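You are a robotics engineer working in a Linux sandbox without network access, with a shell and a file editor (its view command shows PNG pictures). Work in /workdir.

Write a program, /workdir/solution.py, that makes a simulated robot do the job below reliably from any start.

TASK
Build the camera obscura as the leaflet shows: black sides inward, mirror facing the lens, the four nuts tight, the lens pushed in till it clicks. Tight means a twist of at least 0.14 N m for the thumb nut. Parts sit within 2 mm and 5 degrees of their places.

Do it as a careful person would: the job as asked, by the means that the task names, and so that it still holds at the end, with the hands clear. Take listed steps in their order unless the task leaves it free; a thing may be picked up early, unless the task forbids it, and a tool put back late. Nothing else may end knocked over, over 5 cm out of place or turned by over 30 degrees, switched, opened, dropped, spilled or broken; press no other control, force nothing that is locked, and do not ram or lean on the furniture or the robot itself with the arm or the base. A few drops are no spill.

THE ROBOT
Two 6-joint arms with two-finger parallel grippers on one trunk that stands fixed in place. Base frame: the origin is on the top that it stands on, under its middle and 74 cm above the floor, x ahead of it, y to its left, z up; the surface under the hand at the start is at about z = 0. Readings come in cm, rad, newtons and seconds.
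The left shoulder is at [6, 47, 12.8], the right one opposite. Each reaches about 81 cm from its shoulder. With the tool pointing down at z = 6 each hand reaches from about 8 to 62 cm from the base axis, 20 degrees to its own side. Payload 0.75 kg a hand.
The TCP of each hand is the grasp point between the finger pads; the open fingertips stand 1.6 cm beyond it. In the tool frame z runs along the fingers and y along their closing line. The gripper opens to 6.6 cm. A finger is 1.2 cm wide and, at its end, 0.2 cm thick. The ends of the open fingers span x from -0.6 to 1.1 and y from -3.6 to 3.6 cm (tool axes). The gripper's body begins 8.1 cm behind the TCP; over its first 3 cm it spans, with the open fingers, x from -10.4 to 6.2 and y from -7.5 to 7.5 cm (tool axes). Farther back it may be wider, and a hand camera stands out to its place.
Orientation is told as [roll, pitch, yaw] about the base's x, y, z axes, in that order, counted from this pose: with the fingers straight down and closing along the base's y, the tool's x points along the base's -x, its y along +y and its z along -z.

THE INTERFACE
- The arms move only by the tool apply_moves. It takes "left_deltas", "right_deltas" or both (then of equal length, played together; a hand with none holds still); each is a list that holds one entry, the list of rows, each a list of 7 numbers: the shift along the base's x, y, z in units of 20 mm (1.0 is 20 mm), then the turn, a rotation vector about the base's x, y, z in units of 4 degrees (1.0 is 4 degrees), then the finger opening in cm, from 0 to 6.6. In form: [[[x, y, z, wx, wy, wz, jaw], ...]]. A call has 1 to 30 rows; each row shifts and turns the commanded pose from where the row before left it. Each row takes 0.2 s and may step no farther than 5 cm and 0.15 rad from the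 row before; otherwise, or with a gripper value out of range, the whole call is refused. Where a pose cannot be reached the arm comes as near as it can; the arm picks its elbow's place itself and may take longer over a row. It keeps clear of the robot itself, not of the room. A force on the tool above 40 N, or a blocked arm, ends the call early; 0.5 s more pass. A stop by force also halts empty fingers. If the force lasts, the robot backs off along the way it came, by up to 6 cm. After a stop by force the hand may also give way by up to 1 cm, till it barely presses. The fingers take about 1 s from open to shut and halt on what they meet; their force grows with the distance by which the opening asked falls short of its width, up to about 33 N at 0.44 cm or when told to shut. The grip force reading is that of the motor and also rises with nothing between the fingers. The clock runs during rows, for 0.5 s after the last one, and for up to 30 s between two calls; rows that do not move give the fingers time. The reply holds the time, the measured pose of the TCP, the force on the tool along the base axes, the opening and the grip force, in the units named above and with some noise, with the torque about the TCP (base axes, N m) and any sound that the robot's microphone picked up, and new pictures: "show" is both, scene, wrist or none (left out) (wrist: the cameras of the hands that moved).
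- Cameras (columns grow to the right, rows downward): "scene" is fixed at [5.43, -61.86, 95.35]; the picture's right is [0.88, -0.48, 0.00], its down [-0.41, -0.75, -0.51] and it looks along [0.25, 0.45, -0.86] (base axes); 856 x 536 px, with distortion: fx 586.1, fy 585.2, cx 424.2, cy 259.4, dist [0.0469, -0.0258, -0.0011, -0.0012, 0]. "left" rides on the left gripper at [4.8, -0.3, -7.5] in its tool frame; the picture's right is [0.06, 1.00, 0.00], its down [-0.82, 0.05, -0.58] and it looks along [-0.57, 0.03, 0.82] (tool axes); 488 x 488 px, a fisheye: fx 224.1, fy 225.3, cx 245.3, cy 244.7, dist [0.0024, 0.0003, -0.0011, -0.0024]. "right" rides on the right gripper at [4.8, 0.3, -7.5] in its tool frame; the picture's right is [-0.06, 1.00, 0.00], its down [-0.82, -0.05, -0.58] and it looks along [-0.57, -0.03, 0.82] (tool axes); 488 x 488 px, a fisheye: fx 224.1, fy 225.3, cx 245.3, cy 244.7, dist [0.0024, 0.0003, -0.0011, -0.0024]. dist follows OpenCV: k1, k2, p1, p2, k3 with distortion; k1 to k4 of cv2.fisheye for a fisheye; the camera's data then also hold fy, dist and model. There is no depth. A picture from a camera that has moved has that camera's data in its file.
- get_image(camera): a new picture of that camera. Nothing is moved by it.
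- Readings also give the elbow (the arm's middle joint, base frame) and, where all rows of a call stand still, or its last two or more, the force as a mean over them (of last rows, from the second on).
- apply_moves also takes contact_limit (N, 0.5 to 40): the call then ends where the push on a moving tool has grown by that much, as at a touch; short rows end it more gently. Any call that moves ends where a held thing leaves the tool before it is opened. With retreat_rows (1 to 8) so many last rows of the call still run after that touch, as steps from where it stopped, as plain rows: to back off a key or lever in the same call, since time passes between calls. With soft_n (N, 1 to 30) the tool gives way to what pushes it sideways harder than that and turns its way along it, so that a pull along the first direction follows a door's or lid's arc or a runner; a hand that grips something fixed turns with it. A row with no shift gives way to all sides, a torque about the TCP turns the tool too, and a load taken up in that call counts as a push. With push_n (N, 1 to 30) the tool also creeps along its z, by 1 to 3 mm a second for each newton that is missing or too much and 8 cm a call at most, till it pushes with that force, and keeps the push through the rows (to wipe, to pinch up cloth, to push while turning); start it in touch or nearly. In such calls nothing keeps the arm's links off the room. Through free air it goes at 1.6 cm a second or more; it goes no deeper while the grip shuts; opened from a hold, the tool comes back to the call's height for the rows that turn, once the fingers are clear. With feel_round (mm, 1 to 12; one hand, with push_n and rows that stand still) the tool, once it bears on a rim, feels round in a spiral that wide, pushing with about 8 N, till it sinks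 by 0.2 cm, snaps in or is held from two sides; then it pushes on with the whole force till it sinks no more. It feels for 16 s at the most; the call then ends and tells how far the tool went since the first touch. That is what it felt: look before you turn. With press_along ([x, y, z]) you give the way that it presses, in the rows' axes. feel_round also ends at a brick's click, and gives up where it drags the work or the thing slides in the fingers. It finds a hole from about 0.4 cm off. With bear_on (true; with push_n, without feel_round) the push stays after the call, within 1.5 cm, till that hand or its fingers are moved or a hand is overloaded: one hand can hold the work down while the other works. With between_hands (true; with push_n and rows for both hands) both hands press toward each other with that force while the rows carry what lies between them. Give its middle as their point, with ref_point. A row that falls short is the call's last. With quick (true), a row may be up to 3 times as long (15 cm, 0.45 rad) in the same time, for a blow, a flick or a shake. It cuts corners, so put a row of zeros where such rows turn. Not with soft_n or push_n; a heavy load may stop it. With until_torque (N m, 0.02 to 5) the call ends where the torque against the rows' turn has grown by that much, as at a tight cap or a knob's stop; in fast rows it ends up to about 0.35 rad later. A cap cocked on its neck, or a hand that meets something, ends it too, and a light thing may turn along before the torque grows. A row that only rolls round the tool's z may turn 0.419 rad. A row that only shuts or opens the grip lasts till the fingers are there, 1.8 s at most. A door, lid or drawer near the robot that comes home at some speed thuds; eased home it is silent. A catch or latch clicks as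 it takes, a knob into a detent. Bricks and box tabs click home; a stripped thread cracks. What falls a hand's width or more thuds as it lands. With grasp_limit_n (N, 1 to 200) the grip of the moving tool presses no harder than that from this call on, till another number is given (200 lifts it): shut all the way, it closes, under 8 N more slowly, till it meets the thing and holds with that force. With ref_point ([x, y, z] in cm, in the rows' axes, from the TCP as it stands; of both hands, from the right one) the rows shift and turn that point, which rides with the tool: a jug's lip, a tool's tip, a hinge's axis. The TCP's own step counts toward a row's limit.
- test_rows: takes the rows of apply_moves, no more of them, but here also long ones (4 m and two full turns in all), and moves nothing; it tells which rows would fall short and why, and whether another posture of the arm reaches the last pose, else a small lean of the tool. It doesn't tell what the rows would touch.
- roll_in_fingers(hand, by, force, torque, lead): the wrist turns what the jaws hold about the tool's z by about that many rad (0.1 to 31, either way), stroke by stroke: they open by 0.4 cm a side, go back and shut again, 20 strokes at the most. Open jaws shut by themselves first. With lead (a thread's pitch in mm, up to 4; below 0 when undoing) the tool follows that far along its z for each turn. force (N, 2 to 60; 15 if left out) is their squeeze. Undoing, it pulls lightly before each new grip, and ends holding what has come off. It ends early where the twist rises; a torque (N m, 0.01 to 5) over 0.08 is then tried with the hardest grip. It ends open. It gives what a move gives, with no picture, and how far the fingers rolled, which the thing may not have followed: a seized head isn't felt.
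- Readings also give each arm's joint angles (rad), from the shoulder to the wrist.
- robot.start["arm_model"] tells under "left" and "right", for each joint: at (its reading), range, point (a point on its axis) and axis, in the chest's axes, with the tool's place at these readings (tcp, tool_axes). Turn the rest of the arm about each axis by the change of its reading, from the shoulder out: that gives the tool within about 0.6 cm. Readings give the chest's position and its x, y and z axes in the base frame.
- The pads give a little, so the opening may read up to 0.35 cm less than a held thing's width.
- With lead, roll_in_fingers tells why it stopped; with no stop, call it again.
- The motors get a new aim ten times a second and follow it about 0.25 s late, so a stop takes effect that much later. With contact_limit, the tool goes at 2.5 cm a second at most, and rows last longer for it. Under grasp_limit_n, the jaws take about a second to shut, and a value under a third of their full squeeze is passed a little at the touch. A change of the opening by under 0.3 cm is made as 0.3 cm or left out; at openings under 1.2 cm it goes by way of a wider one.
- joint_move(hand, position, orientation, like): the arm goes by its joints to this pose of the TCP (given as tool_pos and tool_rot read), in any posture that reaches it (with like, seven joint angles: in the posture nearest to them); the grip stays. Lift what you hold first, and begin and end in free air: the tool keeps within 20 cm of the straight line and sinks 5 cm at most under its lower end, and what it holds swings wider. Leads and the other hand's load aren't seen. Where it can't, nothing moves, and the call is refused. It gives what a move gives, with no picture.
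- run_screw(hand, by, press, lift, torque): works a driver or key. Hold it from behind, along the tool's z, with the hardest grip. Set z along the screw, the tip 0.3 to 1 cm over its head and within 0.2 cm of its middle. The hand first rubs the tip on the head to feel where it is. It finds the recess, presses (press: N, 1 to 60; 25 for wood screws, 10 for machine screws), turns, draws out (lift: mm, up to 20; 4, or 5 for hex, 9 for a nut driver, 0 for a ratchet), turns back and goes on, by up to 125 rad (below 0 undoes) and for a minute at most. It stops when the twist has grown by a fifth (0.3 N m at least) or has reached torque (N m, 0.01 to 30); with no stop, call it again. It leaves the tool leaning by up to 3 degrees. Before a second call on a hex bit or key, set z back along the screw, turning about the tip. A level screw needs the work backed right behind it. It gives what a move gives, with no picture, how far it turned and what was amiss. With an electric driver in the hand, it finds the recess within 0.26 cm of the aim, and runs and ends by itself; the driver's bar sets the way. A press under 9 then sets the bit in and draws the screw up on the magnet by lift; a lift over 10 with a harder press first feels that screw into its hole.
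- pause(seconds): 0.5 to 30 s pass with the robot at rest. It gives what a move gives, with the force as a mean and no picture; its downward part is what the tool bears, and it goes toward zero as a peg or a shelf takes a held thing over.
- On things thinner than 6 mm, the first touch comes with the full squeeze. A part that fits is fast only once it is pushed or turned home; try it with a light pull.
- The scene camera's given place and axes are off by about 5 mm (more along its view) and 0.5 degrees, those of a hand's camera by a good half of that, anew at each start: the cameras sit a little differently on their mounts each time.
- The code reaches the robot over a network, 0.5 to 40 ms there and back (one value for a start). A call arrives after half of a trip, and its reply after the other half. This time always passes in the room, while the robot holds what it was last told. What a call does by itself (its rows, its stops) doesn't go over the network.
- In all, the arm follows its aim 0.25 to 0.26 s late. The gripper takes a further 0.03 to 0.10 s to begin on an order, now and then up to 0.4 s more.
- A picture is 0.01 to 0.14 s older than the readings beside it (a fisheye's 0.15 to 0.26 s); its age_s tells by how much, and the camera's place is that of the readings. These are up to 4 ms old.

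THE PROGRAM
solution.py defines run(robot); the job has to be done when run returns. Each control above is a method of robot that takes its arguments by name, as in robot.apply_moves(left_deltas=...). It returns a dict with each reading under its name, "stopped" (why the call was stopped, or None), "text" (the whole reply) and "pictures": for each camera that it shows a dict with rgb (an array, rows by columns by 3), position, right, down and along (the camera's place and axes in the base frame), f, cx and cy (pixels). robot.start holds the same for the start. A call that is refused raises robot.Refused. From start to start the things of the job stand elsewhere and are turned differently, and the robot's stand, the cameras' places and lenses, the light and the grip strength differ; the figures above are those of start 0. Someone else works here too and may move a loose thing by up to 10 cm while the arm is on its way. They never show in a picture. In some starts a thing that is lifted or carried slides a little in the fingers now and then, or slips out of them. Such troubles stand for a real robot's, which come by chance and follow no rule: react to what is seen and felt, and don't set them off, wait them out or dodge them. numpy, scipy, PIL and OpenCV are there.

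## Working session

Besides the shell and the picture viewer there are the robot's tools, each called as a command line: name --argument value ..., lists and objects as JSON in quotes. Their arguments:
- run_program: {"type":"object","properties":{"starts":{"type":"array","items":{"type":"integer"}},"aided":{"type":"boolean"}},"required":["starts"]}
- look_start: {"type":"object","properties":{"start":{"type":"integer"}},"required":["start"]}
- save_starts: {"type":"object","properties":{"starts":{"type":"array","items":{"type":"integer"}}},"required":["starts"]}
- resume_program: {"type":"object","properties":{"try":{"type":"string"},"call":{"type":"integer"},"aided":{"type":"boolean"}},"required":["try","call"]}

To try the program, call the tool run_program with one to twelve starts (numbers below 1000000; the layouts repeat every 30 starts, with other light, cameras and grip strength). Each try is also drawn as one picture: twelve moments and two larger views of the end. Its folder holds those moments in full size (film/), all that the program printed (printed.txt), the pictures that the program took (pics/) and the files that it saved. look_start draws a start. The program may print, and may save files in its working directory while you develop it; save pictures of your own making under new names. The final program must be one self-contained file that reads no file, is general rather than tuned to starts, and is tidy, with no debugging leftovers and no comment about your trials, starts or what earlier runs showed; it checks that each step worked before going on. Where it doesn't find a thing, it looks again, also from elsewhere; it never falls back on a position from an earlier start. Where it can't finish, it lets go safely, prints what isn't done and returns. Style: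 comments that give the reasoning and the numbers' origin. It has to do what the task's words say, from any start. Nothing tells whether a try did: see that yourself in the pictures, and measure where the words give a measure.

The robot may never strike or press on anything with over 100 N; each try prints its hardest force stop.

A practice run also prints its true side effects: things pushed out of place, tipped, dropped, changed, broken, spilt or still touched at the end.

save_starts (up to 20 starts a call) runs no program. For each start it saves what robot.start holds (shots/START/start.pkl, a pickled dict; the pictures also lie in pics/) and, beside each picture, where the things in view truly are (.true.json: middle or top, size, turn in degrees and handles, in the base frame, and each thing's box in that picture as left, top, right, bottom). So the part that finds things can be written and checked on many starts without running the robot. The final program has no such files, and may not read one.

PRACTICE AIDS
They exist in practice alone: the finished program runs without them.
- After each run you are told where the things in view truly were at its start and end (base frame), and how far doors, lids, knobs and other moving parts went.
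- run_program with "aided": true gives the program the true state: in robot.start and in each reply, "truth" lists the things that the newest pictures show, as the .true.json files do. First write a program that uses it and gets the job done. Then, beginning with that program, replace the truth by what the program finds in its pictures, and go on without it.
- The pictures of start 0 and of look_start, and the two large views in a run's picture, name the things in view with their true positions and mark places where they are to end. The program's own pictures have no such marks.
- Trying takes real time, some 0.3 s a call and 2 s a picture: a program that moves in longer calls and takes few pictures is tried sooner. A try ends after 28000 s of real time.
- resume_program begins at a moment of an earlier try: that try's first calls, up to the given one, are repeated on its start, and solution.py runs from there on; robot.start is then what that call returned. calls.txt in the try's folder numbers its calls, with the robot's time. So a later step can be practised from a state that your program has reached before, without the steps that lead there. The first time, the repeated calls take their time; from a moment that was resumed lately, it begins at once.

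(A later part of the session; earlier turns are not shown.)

```bash
cd /workdir; cat src/h_plan.py src/j_job.py
```

```text
from g_survey import *

# ---------------------------------------------------------------- grasps and seats

PADS = (0, 0, 1)  # the point of the tool that is brought to a part
LEANS = (0, 15, -15, 30, -30, 45, -45, 60, -60)  # about the closing line, which keeps the pads flat on a part's faces


def pinch(x, y, z, yaw=0, lean=0):
    """The tool in a part's frame, its pads round x, y and its fingertips down to z. At yaw 0 they close along y."""
    tool = flat(x, y, yaw * DEG) @ DOWN @ about(1, lean * DEG) @ shift(z=-1)
    return shift(z=z - at(tool, [(-.23, 0, TIP), (.76, 0, TIP)])[:, 2].min()) @ tool


class Handling:
    """How a kind of part is taken: its width there, the opening to come with, how far it rises to get free, and its grasps.

    places lists x, y, z, yaw and a cost; each also counts with the hand turned half round, and at each lean.
    twins are the turns about one of its axes that leave the part the same.
    """

    def __init__(self, width, opening, rise, places, twins=360, axis=2):
        self.width, self.opening, self.rise, self.loose = width, opening, rise, min(width + 1.3, OPEN)
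        self.twins = [about(axis, angle * DEG) for angle in range(0, 360, twins)]
        self.grasps = [(pinch(x, y, z, yaw + half, lean), cost) for x, y, z, yaw, cost in places
                       for half in ((0,) if twins <= 180 and axis == 2 else (0, 180)) for lean in LEANS]


HANDLING = {
    "mirror block": Handling(5.4, OPEN, 2, [(1, 0, 1.6, 0, 0), (0, 0, .15, 90, 9)]),  # by its foot only to turn it over
    "post": Handling(2.2, 4, 2, [(0, 0, z, yaw, cost) for yaw in (0, 90) for z, cost in ((2.5, 0), (5.4, .6))]),
    "side panel": Handling(.4, 2.4, 2.5, [(0, 0, 3.5, 0, 0), (0, 0, 5.2, 0, .4)]),
    "end panel": Handling(.4, 2.4, 2.5, [(0, 0, 3.5, 0, 0), (0, 0, 5.2, 0, .4)]),
    "lens board": Handling(.4, 2.4, 2.5, [(0, 0, 6, 0, 0)]),
    "top plate": Handling(1.8, 3.6, 2, [(KNOB, 0, 1.15, yaw, 0) for yaw in range(0, 180, 30)]),
    "nut": Handling(2, 3.8, 2, [(0, 0, .2, 0, 0)], 30),
    "screen": Handling(5.8, OPEN, 2, [(0, 0, .65, 0, 0)], 90),
    "hood": Handling(.27, 2.2, 2, [(-3.46, 0, 3.1, 90, 0), (-1.3, 3.46, 3, 0, .3), (-1.3, -3.46, 3, 0, .3)]),
    "lens": Handling(3.7, 5.4, 3, [(-1.7, 0, -.7, 0, 0)], 15, axis=0)}


class Gate:
    """A rim on the way into a seat: the part's height when it rests on it, and how the part is held to pass it.

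    ways are the shifts and turns of the part in which the opening is sought, each of the size of a stroke.
    """

    def __init__(self, level, ways, pose=EYE):
        self.level, self.ways, self.pose = level, np.array(ways), pose


STROKE = .5  # the soft joints follow about half of such a quick stroke
X, Y, Z, _, _, YAW = STROKE * np.eye(6)


def grooves(half, tilt):
    """A panel goes in askew: one corner first and only half into its groove, then, pushed along, the other one.

    So each corner has to find its groove in one direction only.
    """
    askew, drop = about(1, tilt * DEG), half * np.sin(tilt * DEG)
    return [Gate(PANEL_HEIGHT + drop, [Y, X / 3], shift(-.12) @ askew),
            Gate(PANEL_HEIGHT - drop, [(Y - YAW / half) / 2, X / 3], shift(.15) @ askew)]


class Seat:
    """Where a part belongs on the base, the gates by which it comes in, and how far it is left to drop at the end."""

    def __init__(self, name, T, gates, out=(0, 0, 1), drop=0.):
        self.name, self.frames, self.gates, self.drop = name, [T @ twin for twin in HANDLING[name].twins], gates, drop
        self.out, self.depth = np.array(out, float), gates[0].level


TOP = POCKET + 8  # of the posts and panels
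DECK = TOP + .8  # of the top plate
ROD_STEP = 10.3  # a rod is thinner above this height
ASKEW = about(1, -2.5 * DEG) @ about(0, 2 * DEG)
# The leaflet's steps in their order; the seats of one step may be filled in any order.
STEPS = [
    [Seat("mirror block", shift(WINDOW, 0, FLOOR), [Gate(.4, [X, Y, YAW / 15])])],
    [Seat("post", flat(*place, yaw * DEG, POCKET), [Gate(ROD_TOP - POCKET, [X, Y]), Gate(ROD_STEP - POCKET, [X, Y])], drop=FLOOR - POCKET)
     for place, yaw in zip(RODS, (180, 90, 0, -90))],
    [Seat("side panel", flat(0, y, yaw * DEG, FLOOR), grooves(6.55, 3.5)) for y, yaw in ((-4.3, 0), (4.3, 180))],
    [Seat("end panel", flat(7.2, 0, 90 * DEG, FLOOR), grooves(3.65, 5.5))],
    [Seat("lens board", flat(-7.2, 0, -90 * DEG, FLOOR), grooves(3.65, 5.5))],
    [Seat("top plate", shift(z=TOP), [  # askew, so that it meets the rods one by one
        *[Gate(ROD_TOP - TOP + rise, [X, Y, YAW / 20], ASKEW) for rise in (.46, -.16)], Gate(ROD_STEP - TOP, [X, Y, YAW / 20])])],
    [Seat("nut", shift(*place, DECK), [Gate(ROD_TOP - DECK, [X, Y])]) for place in RODS],
    [Seat("screen", shift(WINDOW, 0, DECK), [Gate(.52, [X, Y, YAW / 15])])],
    [Seat("hood", shift(WINDOW, 0, DECK), [Gate(level, [X, Y, YAW / 15]) for level in (1.4, .52)])],
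    [Seat("lens", shift(-8.4, 0, FLOOR + BORE), [Gate(1.18, [Y, Z])], out=(-1, 0, 0))]]


RELAY = 2.5  # what it costs to put a part down on the way; an easy carry costs 0, a poor one about 5


class Goal:
    """A frame for a part, and the way out from there till it is free: in a seat, or in some pose on the table."""

    def __init__(self, T, away, seat=None, kind=None):
        self.T, self.away, self.seat, self.kind = T, np.array(away, float), seat, kind


Carry = collections.namedtuple("Carry", "cost arm grasp start goal", defaults=[np.inf] + [None] * 4)


def awkwardness(bend, lean, seat):
    """Of an elbow bent so little, and of fingers at this angle to the way in. A seat needs a steadier arm than the table."""
    if seat is None:
        return (np.maximum(0, 50 * DEG - bend) / (15 * DEG)) ** 2 + (lean / (55 * DEG)) ** 2 + np.where(lean > 65 * DEG, np.inf, 0)
    # A nut is run down by rolling the hand, so the fingers have to stand along its axis.
    slant = np.where(lean > (.05 if seat.name == "nut" else 80 * DEG), np.inf, (lean / (30 * DEG)) ** 2)
    return (np.maximum(0, 56 * DEG - bend) / (12 * DEG)) ** 2 + slant


def rough_costs(arm, frames, tool, away, seat=None):
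    """About how awkward it is to have the tool so in each of these frames, judged by the wrist's distance alone."""
    wrists = frames[:, :3, :3] @ (at(tool, (0, 0, -HAND)) + away) + frames[:, :3, 3] - arm.shoulder
    upper = np.hypot(ELBOW_OUT, UPPER_ARM)
    bend = np.arccos(np.clip((np.square(wrists).sum(1) - upper ** 2 - FOREARM ** 2) / (2 * upper * FOREARM), -1, 1))
    way = seat.out @ tool[:3, 2] if seat else frames[:, 2, :3] @ tool[:3, 2]
    return awkwardness(bend, np.arccos(np.clip(-way, -1, 1)), seat) + np.where((bend < 24 * DEG) | (bend > 135 * DEG), np.inf, 0)


class Planner(Surveyor):
    def goals(self, seats):
        return [Goal(self.base.T @ T, self.base.T[:3, :3] @ seat.out * (seat.depth + 1), seat) for seat in seats for T in seat.frames]

    def starts(self, part, T):
        """The frames in which the part can be taken from T. From the base it has to rise clear of the rods."""
        handling = HANDLING[part.name]
        on_base = (np.abs(at(inv(self.base.T), T[:3, 3])[:2]) < BASE.high[:2]).all()
        rise = max(handling.rise, on_base * (ROD_TOP + 1 - lowest(Thing(part.shape, T))))
        return [Goal(T @ twin, (0, 0, rise)) for twin in handling.twins]

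    def stretch(self, arm, grasp, goal):
        """How awkward it is to have the part at that goal, and to move it away."""
        tool = goal.T @ grasp
        lean = np.arccos(np.clip(-tool[:3, 2] @ unit(goal.away), -1, 1))
        if awkwardness(np.pi, lean, goal.seat) == np.inf:
            return np.inf
        near, far = arm.angles(tool), arm.angles(shift(*goal.away) @ tool)
        if max(strain(near), strain(far)) == np.inf or abs(near[5] - far[5]) > 1:
            return np.inf
        twisted = (max(0, abs(near[3]) - .9) / .5) ** 2 + (abs(near[5]) > 2.8)
        return float(awkwardness(min(near[2], far[2]) - STRAIGHT, lean, goal.seat)) + twisted

    def tightness(self, arm, tool, gap, part, T):
        """What it costs to have the hand there, by how near it comes to things. The part lies at T."""
        fingers, palm = hand_parts(tool, gap)
        upper, fore = arm_parts(arm, arm.angles(tool))
        others = [thing for thing in self.things if thing is not part] + self.fixed
        loose = [thing for thing in others if thing not in self.built and thing.name != "stand"]
        room = min(clearance([palm, fore], others + [Thing(part.shape, T)], min(2, lowest(palm))), clearance([palm], [upper], 2),
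                   clearance([fingers], loose, 2) + .3, 6 * clearance([fingers], others, .4), 12 * lowest(fingers))
        return (2 - room) ** 2 if room > .6 else np.inf

    def ranked(self, arm, grasp, goals):
        return sorted(((self.stretch(arm, grasp, goal), goal) for goal in goals), key=lambda pair: pair[0])

    def easiest(self, part, arm, grasp, ranked, gap):
        """The cost of the best of these ranked goals, now with the room for the hand, and that goal."""
        best = np.inf, None
        for cost, goal in ranked:
            if cost >= best[0] - .2:
                break
            best = min(best, (cost + self.tightness(arm, goal.T @ grasp, gap, part, goal.T), goal), key=lambda pair: pair[0])
        return best

    def plan(self, part, T, goals):
        """The easiest way to carry the part from T to one of the goals."""
        handling, starts, choices, best = HANDLING[part.name], self.starts(part, T), [], Carry()
        for arm, (grasp, cost) in itertools.product(self.arms, handling.grasps):
            firsts = self.ranked(arm, grasp, starts)
            if firsts[0][0] < np.inf:
                lasts = self.ranked(arm, grasp, goals)
                choices.append((cost + firsts[0][0] + lasts[0][0], cost, arm, grasp, firsts, lasts))
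        for least, cost, arm, grasp, firsts, lasts in sorted(choices, key=lambda choice: choice[0]):
            if least >= best.cost - .2:
                break
            taking, start = self.easiest(part, arm, grasp, firsts, handling.opening)
            placing, goal = self.easiest(part, arm, grasp, lasts, handling.loose) if start else (np.inf, None)
            if cost + taking + placing < best.cost:
                best = Carry(cost + taking + placing, arm, grasp, start, goal)
        return best

    def holds(self, part, goals, gap):
        """Each arm and grasp that can have the part at one of these goals, with its cost and that goal."""
        found = [(arm, grasp, extra, *self.easiest(part, arm, grasp, self.ranked(arm, grasp, goals), gap))
                 for arm in self.arms for grasp, extra in HANDLING[part.name].grasps]
        return [(arm, grasp, extra + cost) for arm, grasp, extra, cost, goal in found if goal]

    def relay(self, part, goals):
        """The easiest first carry to a free spot from which the part gets to a goal, with the cost of both carries."""
        handling, best = HANDLING[part.name], Carry()
        places = np.stack(np.meshgrid(np.arange(-2., 46, 2), np.arange(-44., 45, 2), 1.), -1).reshape(-1, 3)
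        room = np.min([thing.shape.distance(at(inv(thing.T), places + [0, 0, z])) for thing in self.things + self.fixed
                       if thing is not part for z in (0, 4)], 0)
        firsts, lasts = self.holds(part, self.starts(part, part.T), handling.opening), self.holds(part, goals, handling.loose)
        for kind in [kind for kind in (KINDS[part.name], *TIPPED[part.name][:1]) if not kind.stand and firsts and lasts]:
            spare = room - norm(at(kind.rest, part.shape.skin)[:, :2]).max()
            spots = np.array([flat(x, y, yaw) @ kind.rest for x, y, _ in places[spare > 2.5] for yaw in np.arange(12) * np.pi / 6])
            costs = np.repeat((np.maximum(0, 8 - spare[spare > 2.5]) / 4) ** 2, 12)
            for holds, twins in ((firsts, [EYE]), (lasts, handling.twins[::2])):
                costs = costs + np.min([cost + rough_costs(arm, spots, twin @ grasp, 0) for arm, grasp, cost in holds for twin in twins], 0)
            for _ in range(6):
                if len(costs) and costs.min() < best.cost - RELAY:
                    spot = spots[costs.argmin()]
                    costs[norm(spots[:, :2, 3] - spot[:2, 3]) < 3] = np.inf
                    first = self.plan(part, part.T, [Goal(spot, (0, 0, handling.rise), kind=kind)])
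                    total = first.cost + RELAY + (self.plan(part, spot, goals).cost if first.arm else 0)
                    best = first._replace(cost=total) if total < best.cost else best
        return best

    def next_carry(self, seats):
        """The part to take next for one of these seats, and how."""
        goals = self.goals(seats)
        carries = {part: self.plan(part, part.T, goals) for part in self.parts(seats[0].name) if part not in self.built}
        part = min(carries, key=lambda part: carries[part].cost)
        for other in carries if carries[part].cost > RELAY + 1.5 else ():
            carries[other] = min(carries[other], self.relay(other, goals), key=lambda carry: carry.cost)
        part = min(carries, key=lambda part: carries[part].cost)
        if carries[part].arm is None:
            raise Trouble("there is no way to bring the " + part.name + " to its seat")
        return part, carries[part]
from i_hand import *

# ---------------------------------------------------------------- sliding the base

# The base is too heavy to lift, but it slides when it is held by the mirror's brass frame.
BY_THE_FRAME = [pinch(WINDOW, 0, FLOOR + .06, yaw) for yaw in (0, 90, 180, 270)]
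FRAME_WIDTH = 6.1


class Slider(Hands):
    """The arms reach a seat steadily only within some 50 cm of a shoulder, so the base is first slid to where they do."""

    def crowding(self, frames, tool, need):
        """What it costs that the palm comes nearer than that to the mast or the leaflet."""
        palms = frames[:, :3, :3] @ at(tool, (0, 0, -12)) + frames[:, :3, 3]
        tall = [thing for thing in self.things + self.fixed if thing.shape in (POLE, LEAFLET)]
        return sum((np.maximum(0, need - thing.shape.distance(at(inv(thing.T), palms))) / 1.5) ** 2 for thing in tall)

    def seat_costs(self, frames, seat, holds):
        """For each of these frames of the base: how awkward that seat is to fill with the best of these holds."""
        options = {}
        for (arm, grasp, cost), T in itertools.product(sorted(holds, key=lambda hold: -hold[2]), seat.frames):
            tool = T @ grasp
            if awkwardness(np.pi, np.arccos(np.clip(-seat.out @ tool[:3, 2], -1, 1)), seat) < np.inf and lowest(Thing(PALM, tool)) > 1:
                options[arm, *at(tool, (0, 0, -HAND)).round()] = arm, tool, cost
        return np.min([np.full(len(frames), 30.)] + [
            cost + rough_costs(arm, frames, tool, seat.out * (seat.depth + 1), seat) + self.crowding(frames, tool, 12 if seat.name == "nut" else 9)
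            for arm, tool, cost in options.values()], 0)

    def site_costs(self, frames):
        """For each of these frames of the base: how awkward the whole job is there."""
        total = 0
        for step in STEPS:
            name, handling = step[0].name, HANDLING[step[0].name]
            # Only panels have to go straight from their stands to their seats; all else can be put down on the way.
            relayed = [(arm, grasp, cost + RELAY + 1) for arm in self.arms for grasp, cost in handling.grasps if KINDS[name].stand is not STAND]
            if len(step) == 4:
                total += sum(self.seat_costs(frames, seat, relayed) - RELAY - 1 for seat in step)
            else:
                holds = [relayed + self.holds(part, self.starts(part, part.T), handling.opening) for part in self.parts(name)]
                total += np.min([sum(self.seat_costs(frames, *pair) for pair in zip(step, order)) for order in itertools.permutations(holds)], 0)
        return total

    def way_to_site(self):
        """The frames through which the base slides to a better place, in steps of 1 cm or 10 degrees; none if that gains little."""
        steps, yaws = np.arange(-16., 17), yaw_of(self.base.T) + np.arange(36) * 10 * DEG
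        places = self.base.T[:2, 3] + np.stack(np.meshgrid(steps, steps), -1).reshape(-1, 2)
        frames = np.array([flat(*place, yaw) for yaw in yaws for place in places])
        points = np.vstack([at(thing.T, thing.shape.skin) for thing in self.things + self.fixed if thing is not self.base])
        points = np.unique(np.round(points[(points[:, 2] < 12) & (norm(points[:, :2] - self.base.T[:2, 3]) < 36), :2] * 2) / 2, axis=0)
        room = np.concatenate([norm(np.maximum(np.abs((points - places[:, None]) @ about(2, yaw)[:2, :2]) - BASE.high[:2], 0)).min(1) for yaw in yaws])
        reach = np.min([rough_costs(arm, frames, BY_THE_FRAME[0], (0, 0, 1.2)) for arm in self.arms], 0)
        start, cells = len(places) // 2, np.arange(len(frames)).reshape(36, len(steps), len(steps))
        free = (room >= min(1.2, room[start] - .01)) & (reach < np.inf) & (self.crowding(frames, BY_THE_FRAME[0], 9) < 1)
        toll = np.where(free, 1 + np.maximum(0, 2.5 - room), np.inf)
        pairs = [(cells, np.roll(cells, 1, 0), 1.5), (cells[:, 1:], cells[:, :-1], 1), (cells[..., 1:], cells[..., :-1], 1),
                 (cells[:, 1:, 1:], cells[:, :-1, :-1], 1.4), (cells[:, 1:, :-1], cells[:, :-1, 1:], 1.4)]
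        a, b, length = np.concatenate([[a.ravel(), b.ravel(), length * (toll[a] + toll[b]).ravel() / 2] for a, b, length in pairs], 1)
        some = length < np.inf
        graph = csr_matrix((length[some], (a[some].astype(int), b[some].astype(int))), (len(frames),) * 2)
        far, before = dijkstra(graph, False, start, return_predecessors=True)
        costs = np.full(len(frames), np.inf)
        costs[far < 45] = self.site_costs(frames[far < 45]) + .25 * far[far < 45]
        way = [costs.argmin()]
        self.say("site (%.0f %.0f %.0f) %.0f -> (%.0f %.0f %.0f) %.0f far %.0f" % (*frames[start][:2, 3], yaw_of(frames[start]) / DEG, costs[start], *frames[way[0]][:2, 3], yaw_of(frames[way[0]]) / DEG, costs[way[0]], far[way[0]]))  # dev
        if costs[way[0]] > costs[start] - 3:
            return []
        while way[0] != start:
            way.insert(0, before[way[0]])
        return list(frames[way])

    def leg(self, arm, grasp, way):
        """As many of the first steps of this way as the arm can drag the base through, and their strain."""
        steps, total, last = [], 0, None
        for T in way[:11]:
            q = arm.angles(shift(z=1.2) @ T @ grasp)
            if strain(q) == np.inf or last is not None and abs(q[5] - last[5]) > 1:
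                break
            if clearance(hand_parts(T @ grasp, OPEN), [thing for thing in self.things + self.fixed if thing is not self.base], 1) < .8:
                break
            steps, total, last = steps + [T], total + strain(q), q
        return steps, total

    def see_base(self, arm, reaches):
        frames = [self.base.T @ about(2, angle * DEG) for angle in ((0,) if reaches is CLOSE else (0, 7, -7))]
        view = self.snap(arm)
        if self.best_fit([view], self.base, frames, NEARBY, reaches) < .35:
            raise Lost(self.base)

    def drag(self, way):
        """Slides the base along the first stretch of that way."""
        arm, grasp, steps, _ = min(((arm, grasp, *self.leg(arm, grasp, way)) for arm in self.arms for grasp in BY_THE_FRAME),
                                   key=lambda choice: choice[3] / 10 - len(choice[2]))
        if len(steps) < 2:
            return False
        self.park(self.other(arm))
        arm.jaw = OPEN
        above = raised(arm.angles(self.base.T @ grasp), 11)
        self.travel(arm, above, still=1)
        self.see_base(arm, FAR_OFF)
        self.settle(arm, shift(z=3) @ self.base.T @ grasp, .15)
        self.see_base(arm, CLOSE)
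        tool = self.base.T @ grasp
        self.settle(arm, shift(z=.1) @ tool, .1, PADS, 4)
        self.glide(arm, shift(z=-.25) @ tool, .2, free=False)
        self.grip(arm, 0)
        if abs(arm.gap - FRAME_WIDTH) < .25:
            # Pulling up by 1.2 cm takes about half of the base's weight off the table.
            hold, tools = inv(arm.pose()) @ self.base.T, [tool] + [shift(z=1.2) @ T @ grasp for T in steps]
            path = [arm.angles(moved(A, offset(A, B) * k / 4)) for A, B in zip(tools, tools[1:]) for k in (1, 2, 3, 4)]
            self.follow({arm: np.array(path)}, free=False)
            lead = np.zeros(6)
            for _ in range(2):  # the soft arm trails its aim by a centimetre or two
                lead = lead + offset(arm.pose(), tools[-1]) * [1, 1, 0, 0, 0, 1]
                q = arm.angles(moved(tools[-1], lead))
                if norm(offset(arm.pose(), tools[-1])[:2]) > .3 and norm(lead[:2]) < 4 and q is not None:
                    self.send({arm: np.linspace(arm.aim, q, 6)[1:]}, 1)
            self.tell("dragged", arm, steps[-1] @ grasp)  # dev
            T = arm.pose() @ hold
            self.base.T = flat(*(T @ shift(WINDOW, 0, FLOOR))[:2, 3], yaw_of(T)) @ shift(-WINDOW)
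            q = arm.angles(self.base.T @ grasp)
            self.send({arm: np.linspace(arm.aim, q, 4)[1:]}, 1)
        self.say("drag", arm.name[0], len(steps), "gap", arm.gap)  # dev
        self.grip(arm, OPEN)
        self.glide(arm, shift(z=4) @ self.base.T @ grasp)
        self.glide(arm, arm.pose(raised(arm.q, 7)))
        self.see_base(arm, FAR_OFF)
        return True

    def slide_base(self):
        for _ in range(8):
            try:
                way = self.way_to_site()
                if not way or not self.drag(way):
                    return
            except Lost:
                self.recover(self.base)

    def recover(self, part):
        """Finds a part again that has been moved or has fallen."""
        self.say("LOST", part.name, part.middle.round())  # dev
        for arm in self.arms:
            arm.jaw = OPEN if arm.gap < .1 or self.room(arm, arm.q) > 3 else arm.jaw
            if arm.pose()[2, 3] < ROD_TOP + 4:
                self.withdraw(arm, arm.jaw)
        gone = [thing for thing in self.things if thing is part or thing.name == "stand" and norm(thing.T[:2, 3] - part.T[:2, 3]) < 1.5]
        self.things, self.floor = [thing for thing in self.things if thing not in gone], ROD_TOP
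        self.seek(self.look_round(part.middle * [1, 1, 0], 28, (-100, -20, 60)))
        if part is self.base:
            self.base = self.parts("base")[0]
            self.built = [self.base]


# ---------------------------------------------------------------- the job


class Job(Slider):
    def fill(self, seats):
        """Gets one more part into one of these seats, and gives that seat."""
        for _ in range(10):
            try:
                part, carry = self.next_carry(seats)
                if not self.take(part, carry):
                    continue
                arm, seat = carry.arm, carry.goal.seat
                if seat is None:
                    self.set_down(arm, carry.goal)
                    self.say("relay", part.name[:4], arm.name[0], part.middle.round())  # dev
                    continue
                T = min(seat.frames, key=lambda T: norm(offset(self.base.T @ T, carry.goal.T)[3:]))
                self.insert(arm, seat, T)
                if self.let_go(arm, seat, T):
                    part.become(KINDS[part.name], self.base.T @ T)
                    self.built.append(part)
                    return seat
            except Lost as lost:
                self.recover(lost.part)
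        raise Trouble("the " + seats[0].name + " could not be fitted")

    def build(self):
        self.seek(self.find_base(), calibrate=True)
        self.built = [self.base]
        self.keep("survey")  # dev
        self.slide_base()
        for step in STEPS:
            seats = list(step)
            while seats:
                seats.remove(self.fill(seats))
            self.keep("step%d" % STEPS.index(step))  # dev
        for arm in self.arms:
            self.park(arm)
```

```bash
cd /workdir; cat src/i_hand.py
```

```text
from h_plan import *

# ---------------------------------------------------------------- watching the work

# How far things may lie off in a new picture: three shifts and three turns.
NEARBY = np.array([1, 1, .1, .001, .001, .1])  # a thing on the table
ASTRAY = np.array([.3, .3, .3, .05, .05, .05])  # a part that should be in its seat
WATCHER = np.repeat([.3, .4 * DEG], 3)  # one hand's camera, as judged from the other hand
# How a part may have moved between the pads: aside, down, and swung about the closing line.
SLIDES = np.array([shift(aside, 0, -down) @ about(1, swing * DEG) for aside in np.arange(-.6, .61, .075)
                   for down in np.arange(-.6, 1.3, .075) for swing in np.arange(-12, 13, 1.5)])
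# How a thing on the table may have been nudged.
NUDGES = np.array([flat(x, y, yaw * DEG) for x in np.arange(-1.2, 1.21, .1) for y in np.arange(-1.2, 1.21, .1) for yaw in (0, -1.5, 1.5, -3, 3)])
FAR_OFF, CLOSE = (14, 10, 7, 4, 2.5, 1.5), (5, 3, 2, 1.5)  # how many pixels far edges are sought, round by round


class Watcher(Planner):
    """While one hand works, the other looks on from the side. A hand's own camera cannot tell how a part has slid in it."""

    def refit(self, views, thing, play, reaches, **options):
        """Fits a thing to these pictures, and gives how well it then agrees."""
        others = [other for other in self.things + [arm.load for arm in self.arms] if other and other not in thing.members]
        return agreement(adjust(views, {thing: play}, others, reaches, **options))

    def best_fit(self, views, thing, frames, play, reaches, **options):
        """Fits a thing from each of these frames and keeps the best, the first if they are about as good."""
        fits = []
        for T in frames:
            thing.put(T)
            fits.append((self.refit(views, thing, play, reaches, **options), thing.T))
        best = np.argmax([fit + .03 * (number == 0) for number, (fit, _) in enumerate(fits)])
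        thing.put(fits[best][1])
        self.show(getattr(thing, "name", "build")[:6] + " " + " ".join("%.2f" % f for f, _ in fits), views, thing.members, offset(frames[0], thing.T))  # dev
        return fits[best][0]

    def likeliest(self, views, thing, frames, step):
        """Of many frames for a thing, the one that puts most of its edges, sampled every so many pixels, on the pictures' edges."""
        others = self.things + [arm.load for arm in self.arms if arm.load]
        found = [edges for view in views for member in thing.members for edges in [view.edges(member, others, step)] if edges]
        votes = sum(edges.votes(frames @ (inv(thing.T) @ edges.thing.T)) for edges in found)
        return frames[votes.argmax()] if found else thing.T

    def side_views(self, arm, holder, postures):
        """Postures from which this arm's camera sees the other's load when that has these postures, the best first."""
        bodies = [self.body(holder, q) for q in postures]
        skin = holder.load.shape.skin
        points = np.vstack([at(body[-1].T, skin[::len(skin) // 20 + 1]) for body in bodies])
        middle, closing, choices = points.mean(0), bodies[0][0].T[:3, 1], []
        homeward = np.arctan2(*(arm.shoulder - middle)[1::-1])
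        for side, up, far, lean, roll in np.random.default_rng(0).uniform([-1.9, .2, 15, 0, -2], [1.9, .9, 38, .9, 2], (1000, 5)):
            level = about(2, homeward + side + np.pi)
            sight, tool = (level @ about(1, up))[:3, 0], level @ about(1, -lean) @ about(2, roll) @ DOWN
            if sight @ (tool @ arm.mount)[:3, 2] > .75:
                q = arm.angles(shift(*middle - far * sight - at(tool, arm.mount[:3, 3])) @ tool)
                choices.append((strain(q) + (far / 20) ** 2 + 2 * up ** 2 + 2 * (1 - abs(sight @ closing)) ** 2, q))
        seen, way = [], [part for q, body in zip(postures, bodies) for part in body + arm_parts(holder, q)]
        for cost, q in sorted(choices, key=lambda choice: choice[0]):
            hand = hand_parts(arm.pose(q), OPEN) if cost < np.inf and len(seen) < 12 else None
            if hand and clearance(hand + arm_parts(arm, q)[1:], way) > 3 and self.room(arm, q) > 2.5:
                eye = at(hand[0].T, arm.mount[:3, 3])
                blinds = self.things + [Thing(RAIL_SHAPE, hand[0].T), hand[0]] + [part for body in bodies for part in body[:2]]
                seen.append((cost + 6 * np.mean(cast(blinds, eye, unit(points - eye))[0] < norm(points - eye) - .3), q))
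        return [q for _, q in sorted(seen, key=lambda choice: choice[0])]

    def look_on(self, holder, low):
        """Brings the free hand to where it sees the held part, now and in the low posture."""
        arm = self.other(holder)
        arm.jaw = OPEN
        for q in self.side_views(arm, holder, [holder.q, low])[:3]:
            try:
                return self.travel(arm, q)
            except Trouble:
                continue
        self.park(arm)  # the working hand's own camera has to do

    def fit_build(self, views, reaches, *more):
        """Finds the camera obscura as built so far in the views of both hands, as the readings of the first one place it."""
        build, watcher = Group(*self.built, *more), {views[1]: WATCHER}
        fit = self.refit(views, build, NEARBY, reaches, shaky=watcher)
        if fit < .5:  # a narrow search can settle on the wrong one of two like edges
            fit = self.best_fit(views, build, [build.T, self.likeliest(views[:1], build, build.T @ NUDGES, 12)], NEARBY, CLOSE, shaky=watcher)
        return fit

    def see_build(self, arm, reaches):
        """Takes a picture with each hand, and finds the build in them."""
        self.send({one: [] for one in self.arms}, 2, "wrist")
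        views = [self.view(arm), self.view(self.other(arm))]
        if arm.load:
            arm.load.T = arm.pose() @ arm.hold
        before = self.base.T  # dev
        fit = self.fit_build(views, reaches)
        self.show("build %.2f" % fit, views, self.built, offset(before, self.base.T))  # dev
        self.record("build", views)  # dev
        return views, fit

    def see_load(self, views):
        """Measures whether the part has slid or swung between the pads since it was last seen. Gives how far."""
        arm = views[0].arm
        part, tool = arm.load, arm.pose()
        pads = flat(*at(tool, PADS)[:2], yaw_of(tool @ about(2, np.pi / 2)) - np.pi / 2, at(tool, PADS)[2])
        frames = pads @ SLIDES @ (inv(pads) @ part.T)
        way = offset(part.T, self.likeliest(views, part, frames, 4))
        far = norm(at(moved(part.T, way), part.shape.skin) - at(part.T, part.shape.skin)).max()
        # The pictures tell it to about 2 mm, no better than the grasp itself was known. So small changes count half.
        part.T = moved(part.T, way * (.5 + .5 * ramp(far, .2, .4)))
        arm.hold = inv(tool) @ part.T
        self.show("load %.2f" % far, views, [part], way)  # dev
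        return far


# ---------------------------------------------------------------- taking and placing


SHOULDER = np.eye(6)[1]
PRESS = .5  # with its aim this far past a touch, the soft shoulder presses with 2 to 4 N
CREEP = .5  # cm, times the sine and cosine of the lean
GOLDEN = 2.4  # steps of this angle never repeat a direction


class Insertion:
    """Takes a held part through the gates of its seat.

    The arm cannot aim as finely as the seats demand. So the shoulder lets the part down onto each rim ever so
    lightly while waist and wrist stroke it to and fro, each time in a new direction, till it sinks in.
    """

    def __init__(self, rig, arm, seat, T, attempt):
        self.rig, self.arm, self.seat, self.T = rig, arm, seat, T
        self.pose, self.aside, self.strokes = seat.gates[0].pose, np.zeros(6), 20 * attempt
        self.log = ""  # dev

    def way(self, height):
        return self.rig.base.T @ shift(*self.seat.out * height) @ self.T

    def tool(self, height):
        return self.way(height) @ twist(self.aside) @ self.pose @ inv(self.arm.hold)

    def where(self, q=None):
        """The part's height, and how far it lies off its way."""
        T = self.arm.pose(q) @ self.arm.hold @ inv(self.pose)
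        height = ((inv(self.rig.base.T) @ T)[:3, 3] - self.T[:3, 3]) @ self.seat.out
        return height, untwist(inv(self.way(height)) @ T) - self.aside

    def lowered(self, q, height):
        """That posture with the shoulder turned till the part is at this height."""
        now, lower = self.where(q)[0], self.where(q + .01 * SHOULDER)[0]
        return q + .01 * SHOULDER * (height - now) / (lower - now)

    def slide(self, end):
        """Goes straight in to about that height, letting the seat guide the hand. False at a jam."""
        aim = height = self.where()[0]
        while aim > end + .2 and height < aim + 1:
            aim = max(end, aim - 1.5)
            self.rig.glide(self.arm, self.tool(aim), .5, free=False)
            height = self.where()[0]
            self.rig.tell("   slide %.2f h %.2f" % (aim, height), self.arm, self.tool(height))  # dev
        return height < aim + 1

    def hover(self, rim, **options):
        """Brings the part just over the rim, to where the shoulder alone can let it down."""
        q = self.arm.angles(self.tool(rim))
        if q is None:
            raise Trouble("the seat is out of reach")
        for _ in range(4):
            self.rig.follow({self.arm: np.array([self.lowered(q, rim + .35)])}, **options)
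            height, off = self.where()[0], self.where(self.lowered(self.arm.q, rim))[1]
            self.rig.tell("   hover h %.2f %s" % (height, (off * [10, 10, 10, 57, 57, 57]).round(1)), self.arm)  # dev
            if height > rim + .1 and norm(off * [1, 1, 1, 5, 5, 8]) < .13:
                break

    def stroke(self, ways, path):
        self.rig.stroke(self.arm, self.arm.hold, ways, path)

    def feel(self, gate, end):
        """Six growing strokes while the shoulder comes down, its aim to that height. Gives the height reached."""
        beats, q, (height, off) = np.arange(24), self.arm.q, self.where()
        angles = (self.strokes + beats // 4) * GOLDEN
        mix = np.c_[np.cos(angles), np.sin(angles), np.sin(.7 * angles)][:, :len(gate.ways)]
        sizes = np.sin((beats + 1) * np.pi / 2) * np.linspace(.9, 1.5, len(beats))
        self.strokes += 6
        # Under the push a leaning hand gives way and creeps where its fingers point; the strokes' middle draws back as much.
        fingers, out = inv(self.arm.hold)[:3, 2], self.seat.out @ self.T[:3, :3]
        back = CREEP * (fingers @ out) * (fingers - (fingers @ out) * out) * ramp(beats, 6, 23)[:, None]
        middle = np.c_[back - np.clip(off[:3], -.3, .3), np.zeros((len(beats), 3))]
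        path = np.linspace(self.lowered(q, min(end + PRESS + .2, height - .01)), self.lowered(q, end), len(beats))
        self.stroke(middle + sizes[:, None] * mix @ gate.ways, path)
        self.log += " %.2f" % self.where()[0]  # dev
        self.rig.tell("  gate %.1f feel h %.2f" % (gate.level, self.where()[0]), self.arm, self.tool(self.where()[0]))  # dev
        return self.where()[0]

    def press(self, height):
        """Takes the shoulder's aim down to that height. Gives the height reached."""
        self.rig.follow({self.arm: np.linspace(self.arm.q, self.lowered(self.arm.q, height), 3)[1:]}, free=False)
        return self.where()[0]

    def astray(self):
        return norm(self.where()[1][:3] + self.aside[:3]) > .55

    def enter(self):
        """True once the part has passed all gates, as felt and then seen."""
        rims, misses, height = {gate: gate.level for gate in self.seat.gates}, 0, np.inf
        while open_gates := [gate for gate in rims if height > rims[gate] - .3]:
            gate, rim = open_gates[0], rims[open_gates[0]]
            self.pose = gate.pose
            if misses or height > rim + .8:
                self.hover(rim, free=gate is self.seat.gates[0])
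            height = self.feel(gate, rim - PRESS)
            if rim - .3 < height < rim - .08 and not self.astray():  # the rim may be lower than thought
                height = self.feel(gate, height - PRESS)
            misses = 0 if height < rim - .3 else misses + 1
            if misses == 3 or height > gate.level + .35 or self.astray() and not misses:
                return False
            if misses:
                rims[gate] = max(height, gate.level - .15)
                self.aside = .3 * np.array([np.cos(self.strokes), np.sin(self.strokes)]) @ gate.ways[:2]
        self.rig.see_load(self.rig.see_build(self.arm, CLOSE)[0])
        self.log += " seen %.2f" % self.where()[0]  # dev
        return self.where()[0] < self.seat.gates[-1].level - .15 and not self.astray()

    def run(self):
        """True once the part is home, or so near that it can drop there."""
        if not self.enter():
            return False
        self.pose, drop = EYE, self.seat.drop
        return self.slide(drop + .3) and self.press(drop - PRESS * (.5 if drop else 1.5)) < drop + 1


ROLL = np.eye(6)[5]
WOUND = 2.85  # the roll joint's reach to either side, less a margin


class Screwing(Insertion):
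    """Runs a nut down by long rolls of the wrist alone; the other joints keep their aims and so hold the hand over the rod."""
    SQUEEZE, OFF = 20, 0

    def roll(self, end, step=.4, **options):
        """Turns the last joint to that reading. False if the call was stopped."""
        arm = self.arm
        count = int(abs(end - arm.aim[5]) / step) + 1
        row = [0, 0, 0, *arm.as_read(arm.aim)[:3, 2] * (end - arm.aim[5]) / count / (4 * DEG), arm.jaw]
        reply = self.rig.call("apply_moves", **{arm.name + "_deltas": [[row] * count]}, quick=True, **options)
        arm.aim = arm.q + droop(arm.q) if reply["stopped"] else np.r_[arm.aim[:5], end]
        h, off = self.where()  # dev
        t = self.rig.truth("nut", self.way(0)[:3, 3])  # dev
        print("   roll %.2f q5 %.3f h %.2f off %s T %s gap %.2f grip %s z %s clock %s %s" % (end, arm.q[5], h, ((arm.pose() @ arm.hold)[:2, 3] - self.way(0)[:2, 3]) * 10, reply[arm.name + "_wrist_torque"], arm.gap, reply[arm.name + "_grip_force"], t and (t["centre"][2], t["yaw"], t["tilt"]), reply["clock"], reply["stopped"] or ""), [l for l in reply["text"].split("\n") if "heard" in l or "reach" in l], flush=True)  # dev
        return not reply["stopped"]

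    def caught(self):
        """Whether the nut resists when the hand tugs it to and fro, along the closing line, with 2 or 3 N."""
        arm, aim, places = self.arm, self.arm.aim, []
        for side in (1, -1):
            self.rig.send({arm: [aim + self.rig.levers(arm, EYE, [side * Y])[0]]}, 1)
            places.append(arm.pose()[:3, 3])
        self.rig.send({arm: [aim]})
        self.log += " tug %.2f" % norm(places[0] - places[1])  # dev
        return norm(places[0] - places[1]) < .55

    def regrip(self, nut, start, squeeze):
        """Lets go, rolls back to that reading, centres the roll axis on the nut as the hand's camera shows it, and grips again."""
        arm, rig, before = self.arm, self.rig, nut.T
        rig.grip(arm, 3.2)
        self.roll(start, show="wrist")
        view = rig.view(arm)
        fit = rig.refit([view], nut, NEARBY * [1, 1, .5, 1, 1, .01], FAR_OFF)
        if fit < .45:
            fit = rig.best_fit([view], nut, [nut.T, rig.likeliest([view], nut, before @ NUDGES[::5], 5)], NEARBY * [1, 1, .5, 1, 1, .01], CLOSE)
        rig.show("nut %.2f" % fit, [view], [nut], offset(before, nut.T))  # dev
        Group(*rig.built).put(shift(*offset(before, nut.T)[:2]) @ rig.base.T)
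        axis = flat(*nut.T[:2, 3], yaw_of(arm.pose()) + np.pi, DECK + .1) @ pinch(0, 0, .2)
        rig.settle(arm, axis @ twist(arm.error[16:] * [1, 1, 0, 1, 1, 0]), .08, PADS, 4)
        rig.send({arm: [arm.q]})
        print("   nut in tool", at(inv(arm.pose()), nut.T[:3, 3]), arm.error[16:18], "tips %.2f" % (at(arm.pose(), (0, 0, TIP))[2] - DECK))  # dev
        rig.grip(arm, 0, grasp_limit_n=squeeze)

    def run(self):
        arm, gate = self.arm, self.seat.gates[0]
        self.hover(gate.level)
        if self.feel(gate, gate.level - PRESS) > gate.level - .15:
            self.feel(gate, gate.level - PRESS - .1)
        self.rig.send({arm: [arm.q + SHOULDER * arm.stick(arm.q)]})
        self.roll(WOUND, .3, show="scene")
        self.rig.send({arm: [arm.q]})
        if not self.caught():
            self.roll(-WOUND, .3)
            return False
        nut = arm.load
        nut.T, arm.width = self.way(.45), 0
        for k in range(8):
            self.regrip(nut, -WOUND + .05, self.SQUEEZE)
            self.roll(WOUND, show="scene")
            nut.T = self.way(max(0, .38 - .063 * k))
        for k in range(3):
            self.regrip(nut, 0, 200)
            if not self.roll(1.5, .05, until_torque=.2, show="scene"):
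                break
        self.rig.say("strokes", k, self.rig.reply[arm.name + "_wrist_torque"], "h %.2f" % self.where()[0])
        self.regrip(nut, 0, 200)
        for _ in range(7):
            self.roll(arm.aim[5] + .025, .013, show="scene")
        self.rig.say("slip", self.rig.reply[arm.name + "_wrist_torque"][2], "%.3f" % (arm.aim[5] - arm.q[5]))
        self.rig.send({arm: [arm.q]})
        self.rig.grip(arm, 3.1, grasp_limit_n=200)
        return True


class LevelInsertion(Insertion):
    """For the lens, which goes in level: all joints bring it forward, and the soft wrist keeps the push light."""

    def lowered(self, q, height):
        way = self.rig.base.T[:3, :3] @ self.seat.out * (height - self.where(q)[0])
        return self.arm.angles(shift(*way) @ self.arm.pose(q))

    def stroke(self, ways, path):
        self.rig.stroke(self.arm, self.arm.hold, ways, path, joints=(0, 2, 3, 4, 5), weight=(.7, 1, 1, 1, 2, 2))

    def run(self):
        ok = self.enter()
        self.rig.say("enter", ok, self.log)
        if not ok:
            return False
        arm = self.arm
        for h in (.3, 0, -.5, -1, -1.5, -2, -3, -4):
            self.rig.follow({arm: np.linspace(arm.aim, arm.angles(self.tool(h)), 4)[1:]}, free=False, still=3)
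            r = self.rig.reply
            print("push", h, "h %.2f" % self.where()[0], self.where()[1] * [10, 10, 10, 57, 57, 57], "dq", (arm.aim - arm.q) * 1000, "q", arm.q, r[arm.name + "_mean force"], r[arm.name + "_wrist_torque"], flush=True)
            print(r["text"][-300:])
            self.rig.say("p", h, "h %.2f" % self.where()[0], (np.array(r[arm.name + "_mean force"]) @ self.rig.base.T[:3, :3]).round(), "click" in r["text"])
            if "click" in r["text"] or self.where()[0] < -.8:
                break
        self.rig.send({arm: np.linspace(arm.aim, arm.angles(self.tool(self.where()[0])), 5)[1:]})
        return True


class Hands(Watcher):
    def see_part(self, view, part, reaches, turns=(0,)):
        """Fits a part on the table to a close view. Gives how far it lay off; if it is gone, it is lost."""
        before, part.pivot = part.T, frame(axes=part.T[:3, :3].T)
        fit = self.best_fit([view], part, [part.T @ about(2, angle * DEG) for angle in turns], NEARBY, reaches)
        if fit < .45:  # a shadow's edge may have drawn the fit aside
            level = part.T @ part.pivot
            fit = self.best_fit([view], part, [part.T, self.likeliest([view], part, level @ NUDGES @ inv(part.pivot), 5)], NEARBY, CLOSE)
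        count, _, bare = Search([view], []).cover(part, view)
        print("   bare %.2f of %d" % (bare / (count + 1), count))  # dev
        if fit < .2 or bare > .5 * count + 20 and part.name not in ("screen", "mirror block"):
            raise Lost(part)
        return offset(before, part.T)

    def take(self, part, carry):
        """True once the hand holds the part clear of its place; False if it lies otherwise than the plan had it."""
        arm, grasp, handling = carry.arm, carry.grasp, HANDLING[part.name]
        print("  take", part.name, arm.name, "cost %.1f lean %.0f" % (carry.cost, np.arccos(-grasp[2, 2]) / DEG), "relay" * (not carry.goal.seat))  # dev
        self.park(self.other(arm))
        arm.jaw, part.T = handling.opening, carry.start.T
        # Which way a post's grooves face shows well only from this near.
        turns = (0, 90, 180, 270) if part.kind is KINDS["post"] else (0,)
        back = max(6, (part.T[2, 2] > .9) * (part.shape.high[2] + 1 - at(grasp, (0, 0, TIP))[2]))
        q = arm.angles(part.T @ grasp @ shift(z=-back))
        off = self.see_part(self.look_from(arm, q), part, FAR_OFF, turns)
        if norm(off[:3]) > 1.2 or norm(off[3:]) > .3 and len(handling.twins) < 12:
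            return False
        self.settle(arm, part.T @ grasp @ shift(z=-3), .2)
        self.see_part(self.snap(arm), part, CLOSE)
        self.settle(arm, part.T @ grasp, .1, PADS)
        tool = part.T @ grasp
        self.send({arm: [arm.q]}, 1, "wrist")  # aimed at where they are, the joints do not creep on while the fingers shut
        self.see_part(self.view(arm), part, CLOSE[2:])
        self.tell("at grasp", arm, tool)  # dev
        self.grip(arm, 0)
        self.tell("shut", arm, tool)  # dev
        if abs(arm.gap - handling.width + .1) > min(.3, handling.width / 3):
            self.grip(arm, handling.opening)
            raise Lost(part)
        # The fingers centre the part along their closing line; along the other two axes it lies as they met it.
        arm.load, arm.width, arm.hold = part, arm.gap, shift(*(inv(arm.pose()) @ tool)[:3, 3] * [1, 0, 1]) @ inv(grasp)
        self.things.remove(part)
        part.pivot = EYE
        self.glide(arm, shift(*carry.start.away + [0, 0, 1]) @ arm.pose(), 1)
        return True

    def set_down(self, arm, goal):
        """Puts the held part on the table."""
        part, tool = arm.load, goal.T @ inv(arm.hold)
        self.travel(arm, arm.angles(shift(z=2.5) @ tool))
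        self.settle(arm, shift(z=1.2) @ tool, .2, PADS, 3)
        self.glide(arm, shift(z=-.25) @ tool, .3, free=False)
        self.release(arm, HANDLING[part.name].width + .35)
        part.become(goal.kind, flat(*offset(goal.T, part.T)[:2], 0) @ goal.T)
        self.withdraw(arm, HANDLING[part.name].opening)

    def release(self, arm, opening):
        part, arm.load = arm.load, None
        part.T = arm.pose() @ arm.hold
        self.things.append(part)
        self.grip(arm, opening)

    def withdraw(self, arm, opening):
        """Opens the fingers and draws them back along their own line."""
        self.grip(arm, opening)
        for far in (6, 4, 2):
            if strain(arm.angles(arm.pose() @ shift(z=-far))) < np.inf:
                return self.glide(arm, arm.pose() @ shift(z=-far))

    def insert(self, arm, seat, T):
        """Brings the held part into its seat; T is its frame on the base."""
        def tool(height):
            return self.base.T @ shift(*seat.out * height) @ T @ seat.gates[0].pose @ inv(arm.hold)

        if seat.name != "nut":  # a rolling hand needs all the room round it
            self.travel(arm, arm.angles(tool(seat.depth + 2.5)))
            self.look_on(arm, arm.angles(tool(0)))
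        for attempt in range(6):
            if seat.name == "nut":  # with the wrist wound up, the first roll takes the nut almost a turn onto the thread
                T = T @ about(2, arm.angles(tool(0))[5] + WOUND - .05)
                self.travel(arm, arm.angles(tool(seat.depth + 2.5)))
            self.see_load(self.see_build(arm, FAR_OFF)[0])
            for _ in range(3):
                self.settle(arm, tool(seat.depth + 1), .15, arm.hold[:3, 3], 3)
                if self.see_load(self.see_build(arm, CLOSE)[0]) < .3:
                    break
            insertion = {"lens": LevelInsertion, "nut": Screwing}.get(seat.name, Insertion)(self, arm, seat, T, attempt)
            done = insertion.run()
            self.say(arm.load.name[:4], arm.name[0], "%.0f" % (np.arccos(-arm.pose()[2, 2]) / DEG), done, insertion.log, "h %.2f" % insertion.where()[0])  # dev
            if done:
                return
            self.glide(arm, tool(seat.depth + 2), .7, free=False)
        raise Trouble("the " + arm.load.name + " does not go into its seat")

    def rattle(self, arm, size):
        """Shakes the loosened fingers sideways, so that the part between them finds its way down."""
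        beats, across = np.arange(1, 25)[:, None] * 2 * np.pi, arm.pose()[:3, 1]
        upright = inv(arm.pose()) @ flat(*arm.pose()[:2, 3], np.arctan2(across[1], across[0]), arm.pose()[2, 3])
        self.stroke(arm, upright, size * (np.sin(beats / 6) * X + .8 * np.sin(beats / 8) * Y))

    def see_seated(self, arm, part, seat, T):
        """How far the released part is from its place; None if it does not show there."""
        views, _ = self.see_build(arm, CLOSE)
        for _ in range(2):
            fit = self.best_fit(views, part, [self.base.T @ shift(*seat.out * height) @ T for height in (0, .4)], ASTRAY, CLOSE)
            if fit > .4:
                break
            part.T = self.base.T @ shift(*seat.out * .2) @ T  # the hand may see too little of the build without it
            self.fit_build(views, FAR_OFF, part)
        self.record("seated", views)  # dev
        off = offset(T @ shift(*part.shape.middle), inv(self.base.T) @ part.T @ shift(*part.shape.middle))
        self.check(part, T, fit, off)  # dev
        return off if fit > .15 else None

    def let_go(self, arm, seat, T):
        """Releases the part in its seat. True if it is then seen to be home."""
        part = arm.load
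        self.release(arm, max(HANDLING[part.name].width + .35, arm.jaw))
        for size in (0, 1, 1.2, 1.4, 1, 1.6):
            if size:
                self.rattle(arm, size)
            off = self.see_seated(arm, part, seat, T)
            if off is None or off[:3] @ seat.out < .2 or seat.name in ("nut", "lens"):
                break
        self.withdraw(arm, HANDLING[part.name].loose)
        if off is None:
            raise Lost(part)
        return off[:3] @ seat.out < .2 or seat.name in ("nut", "lens")
```

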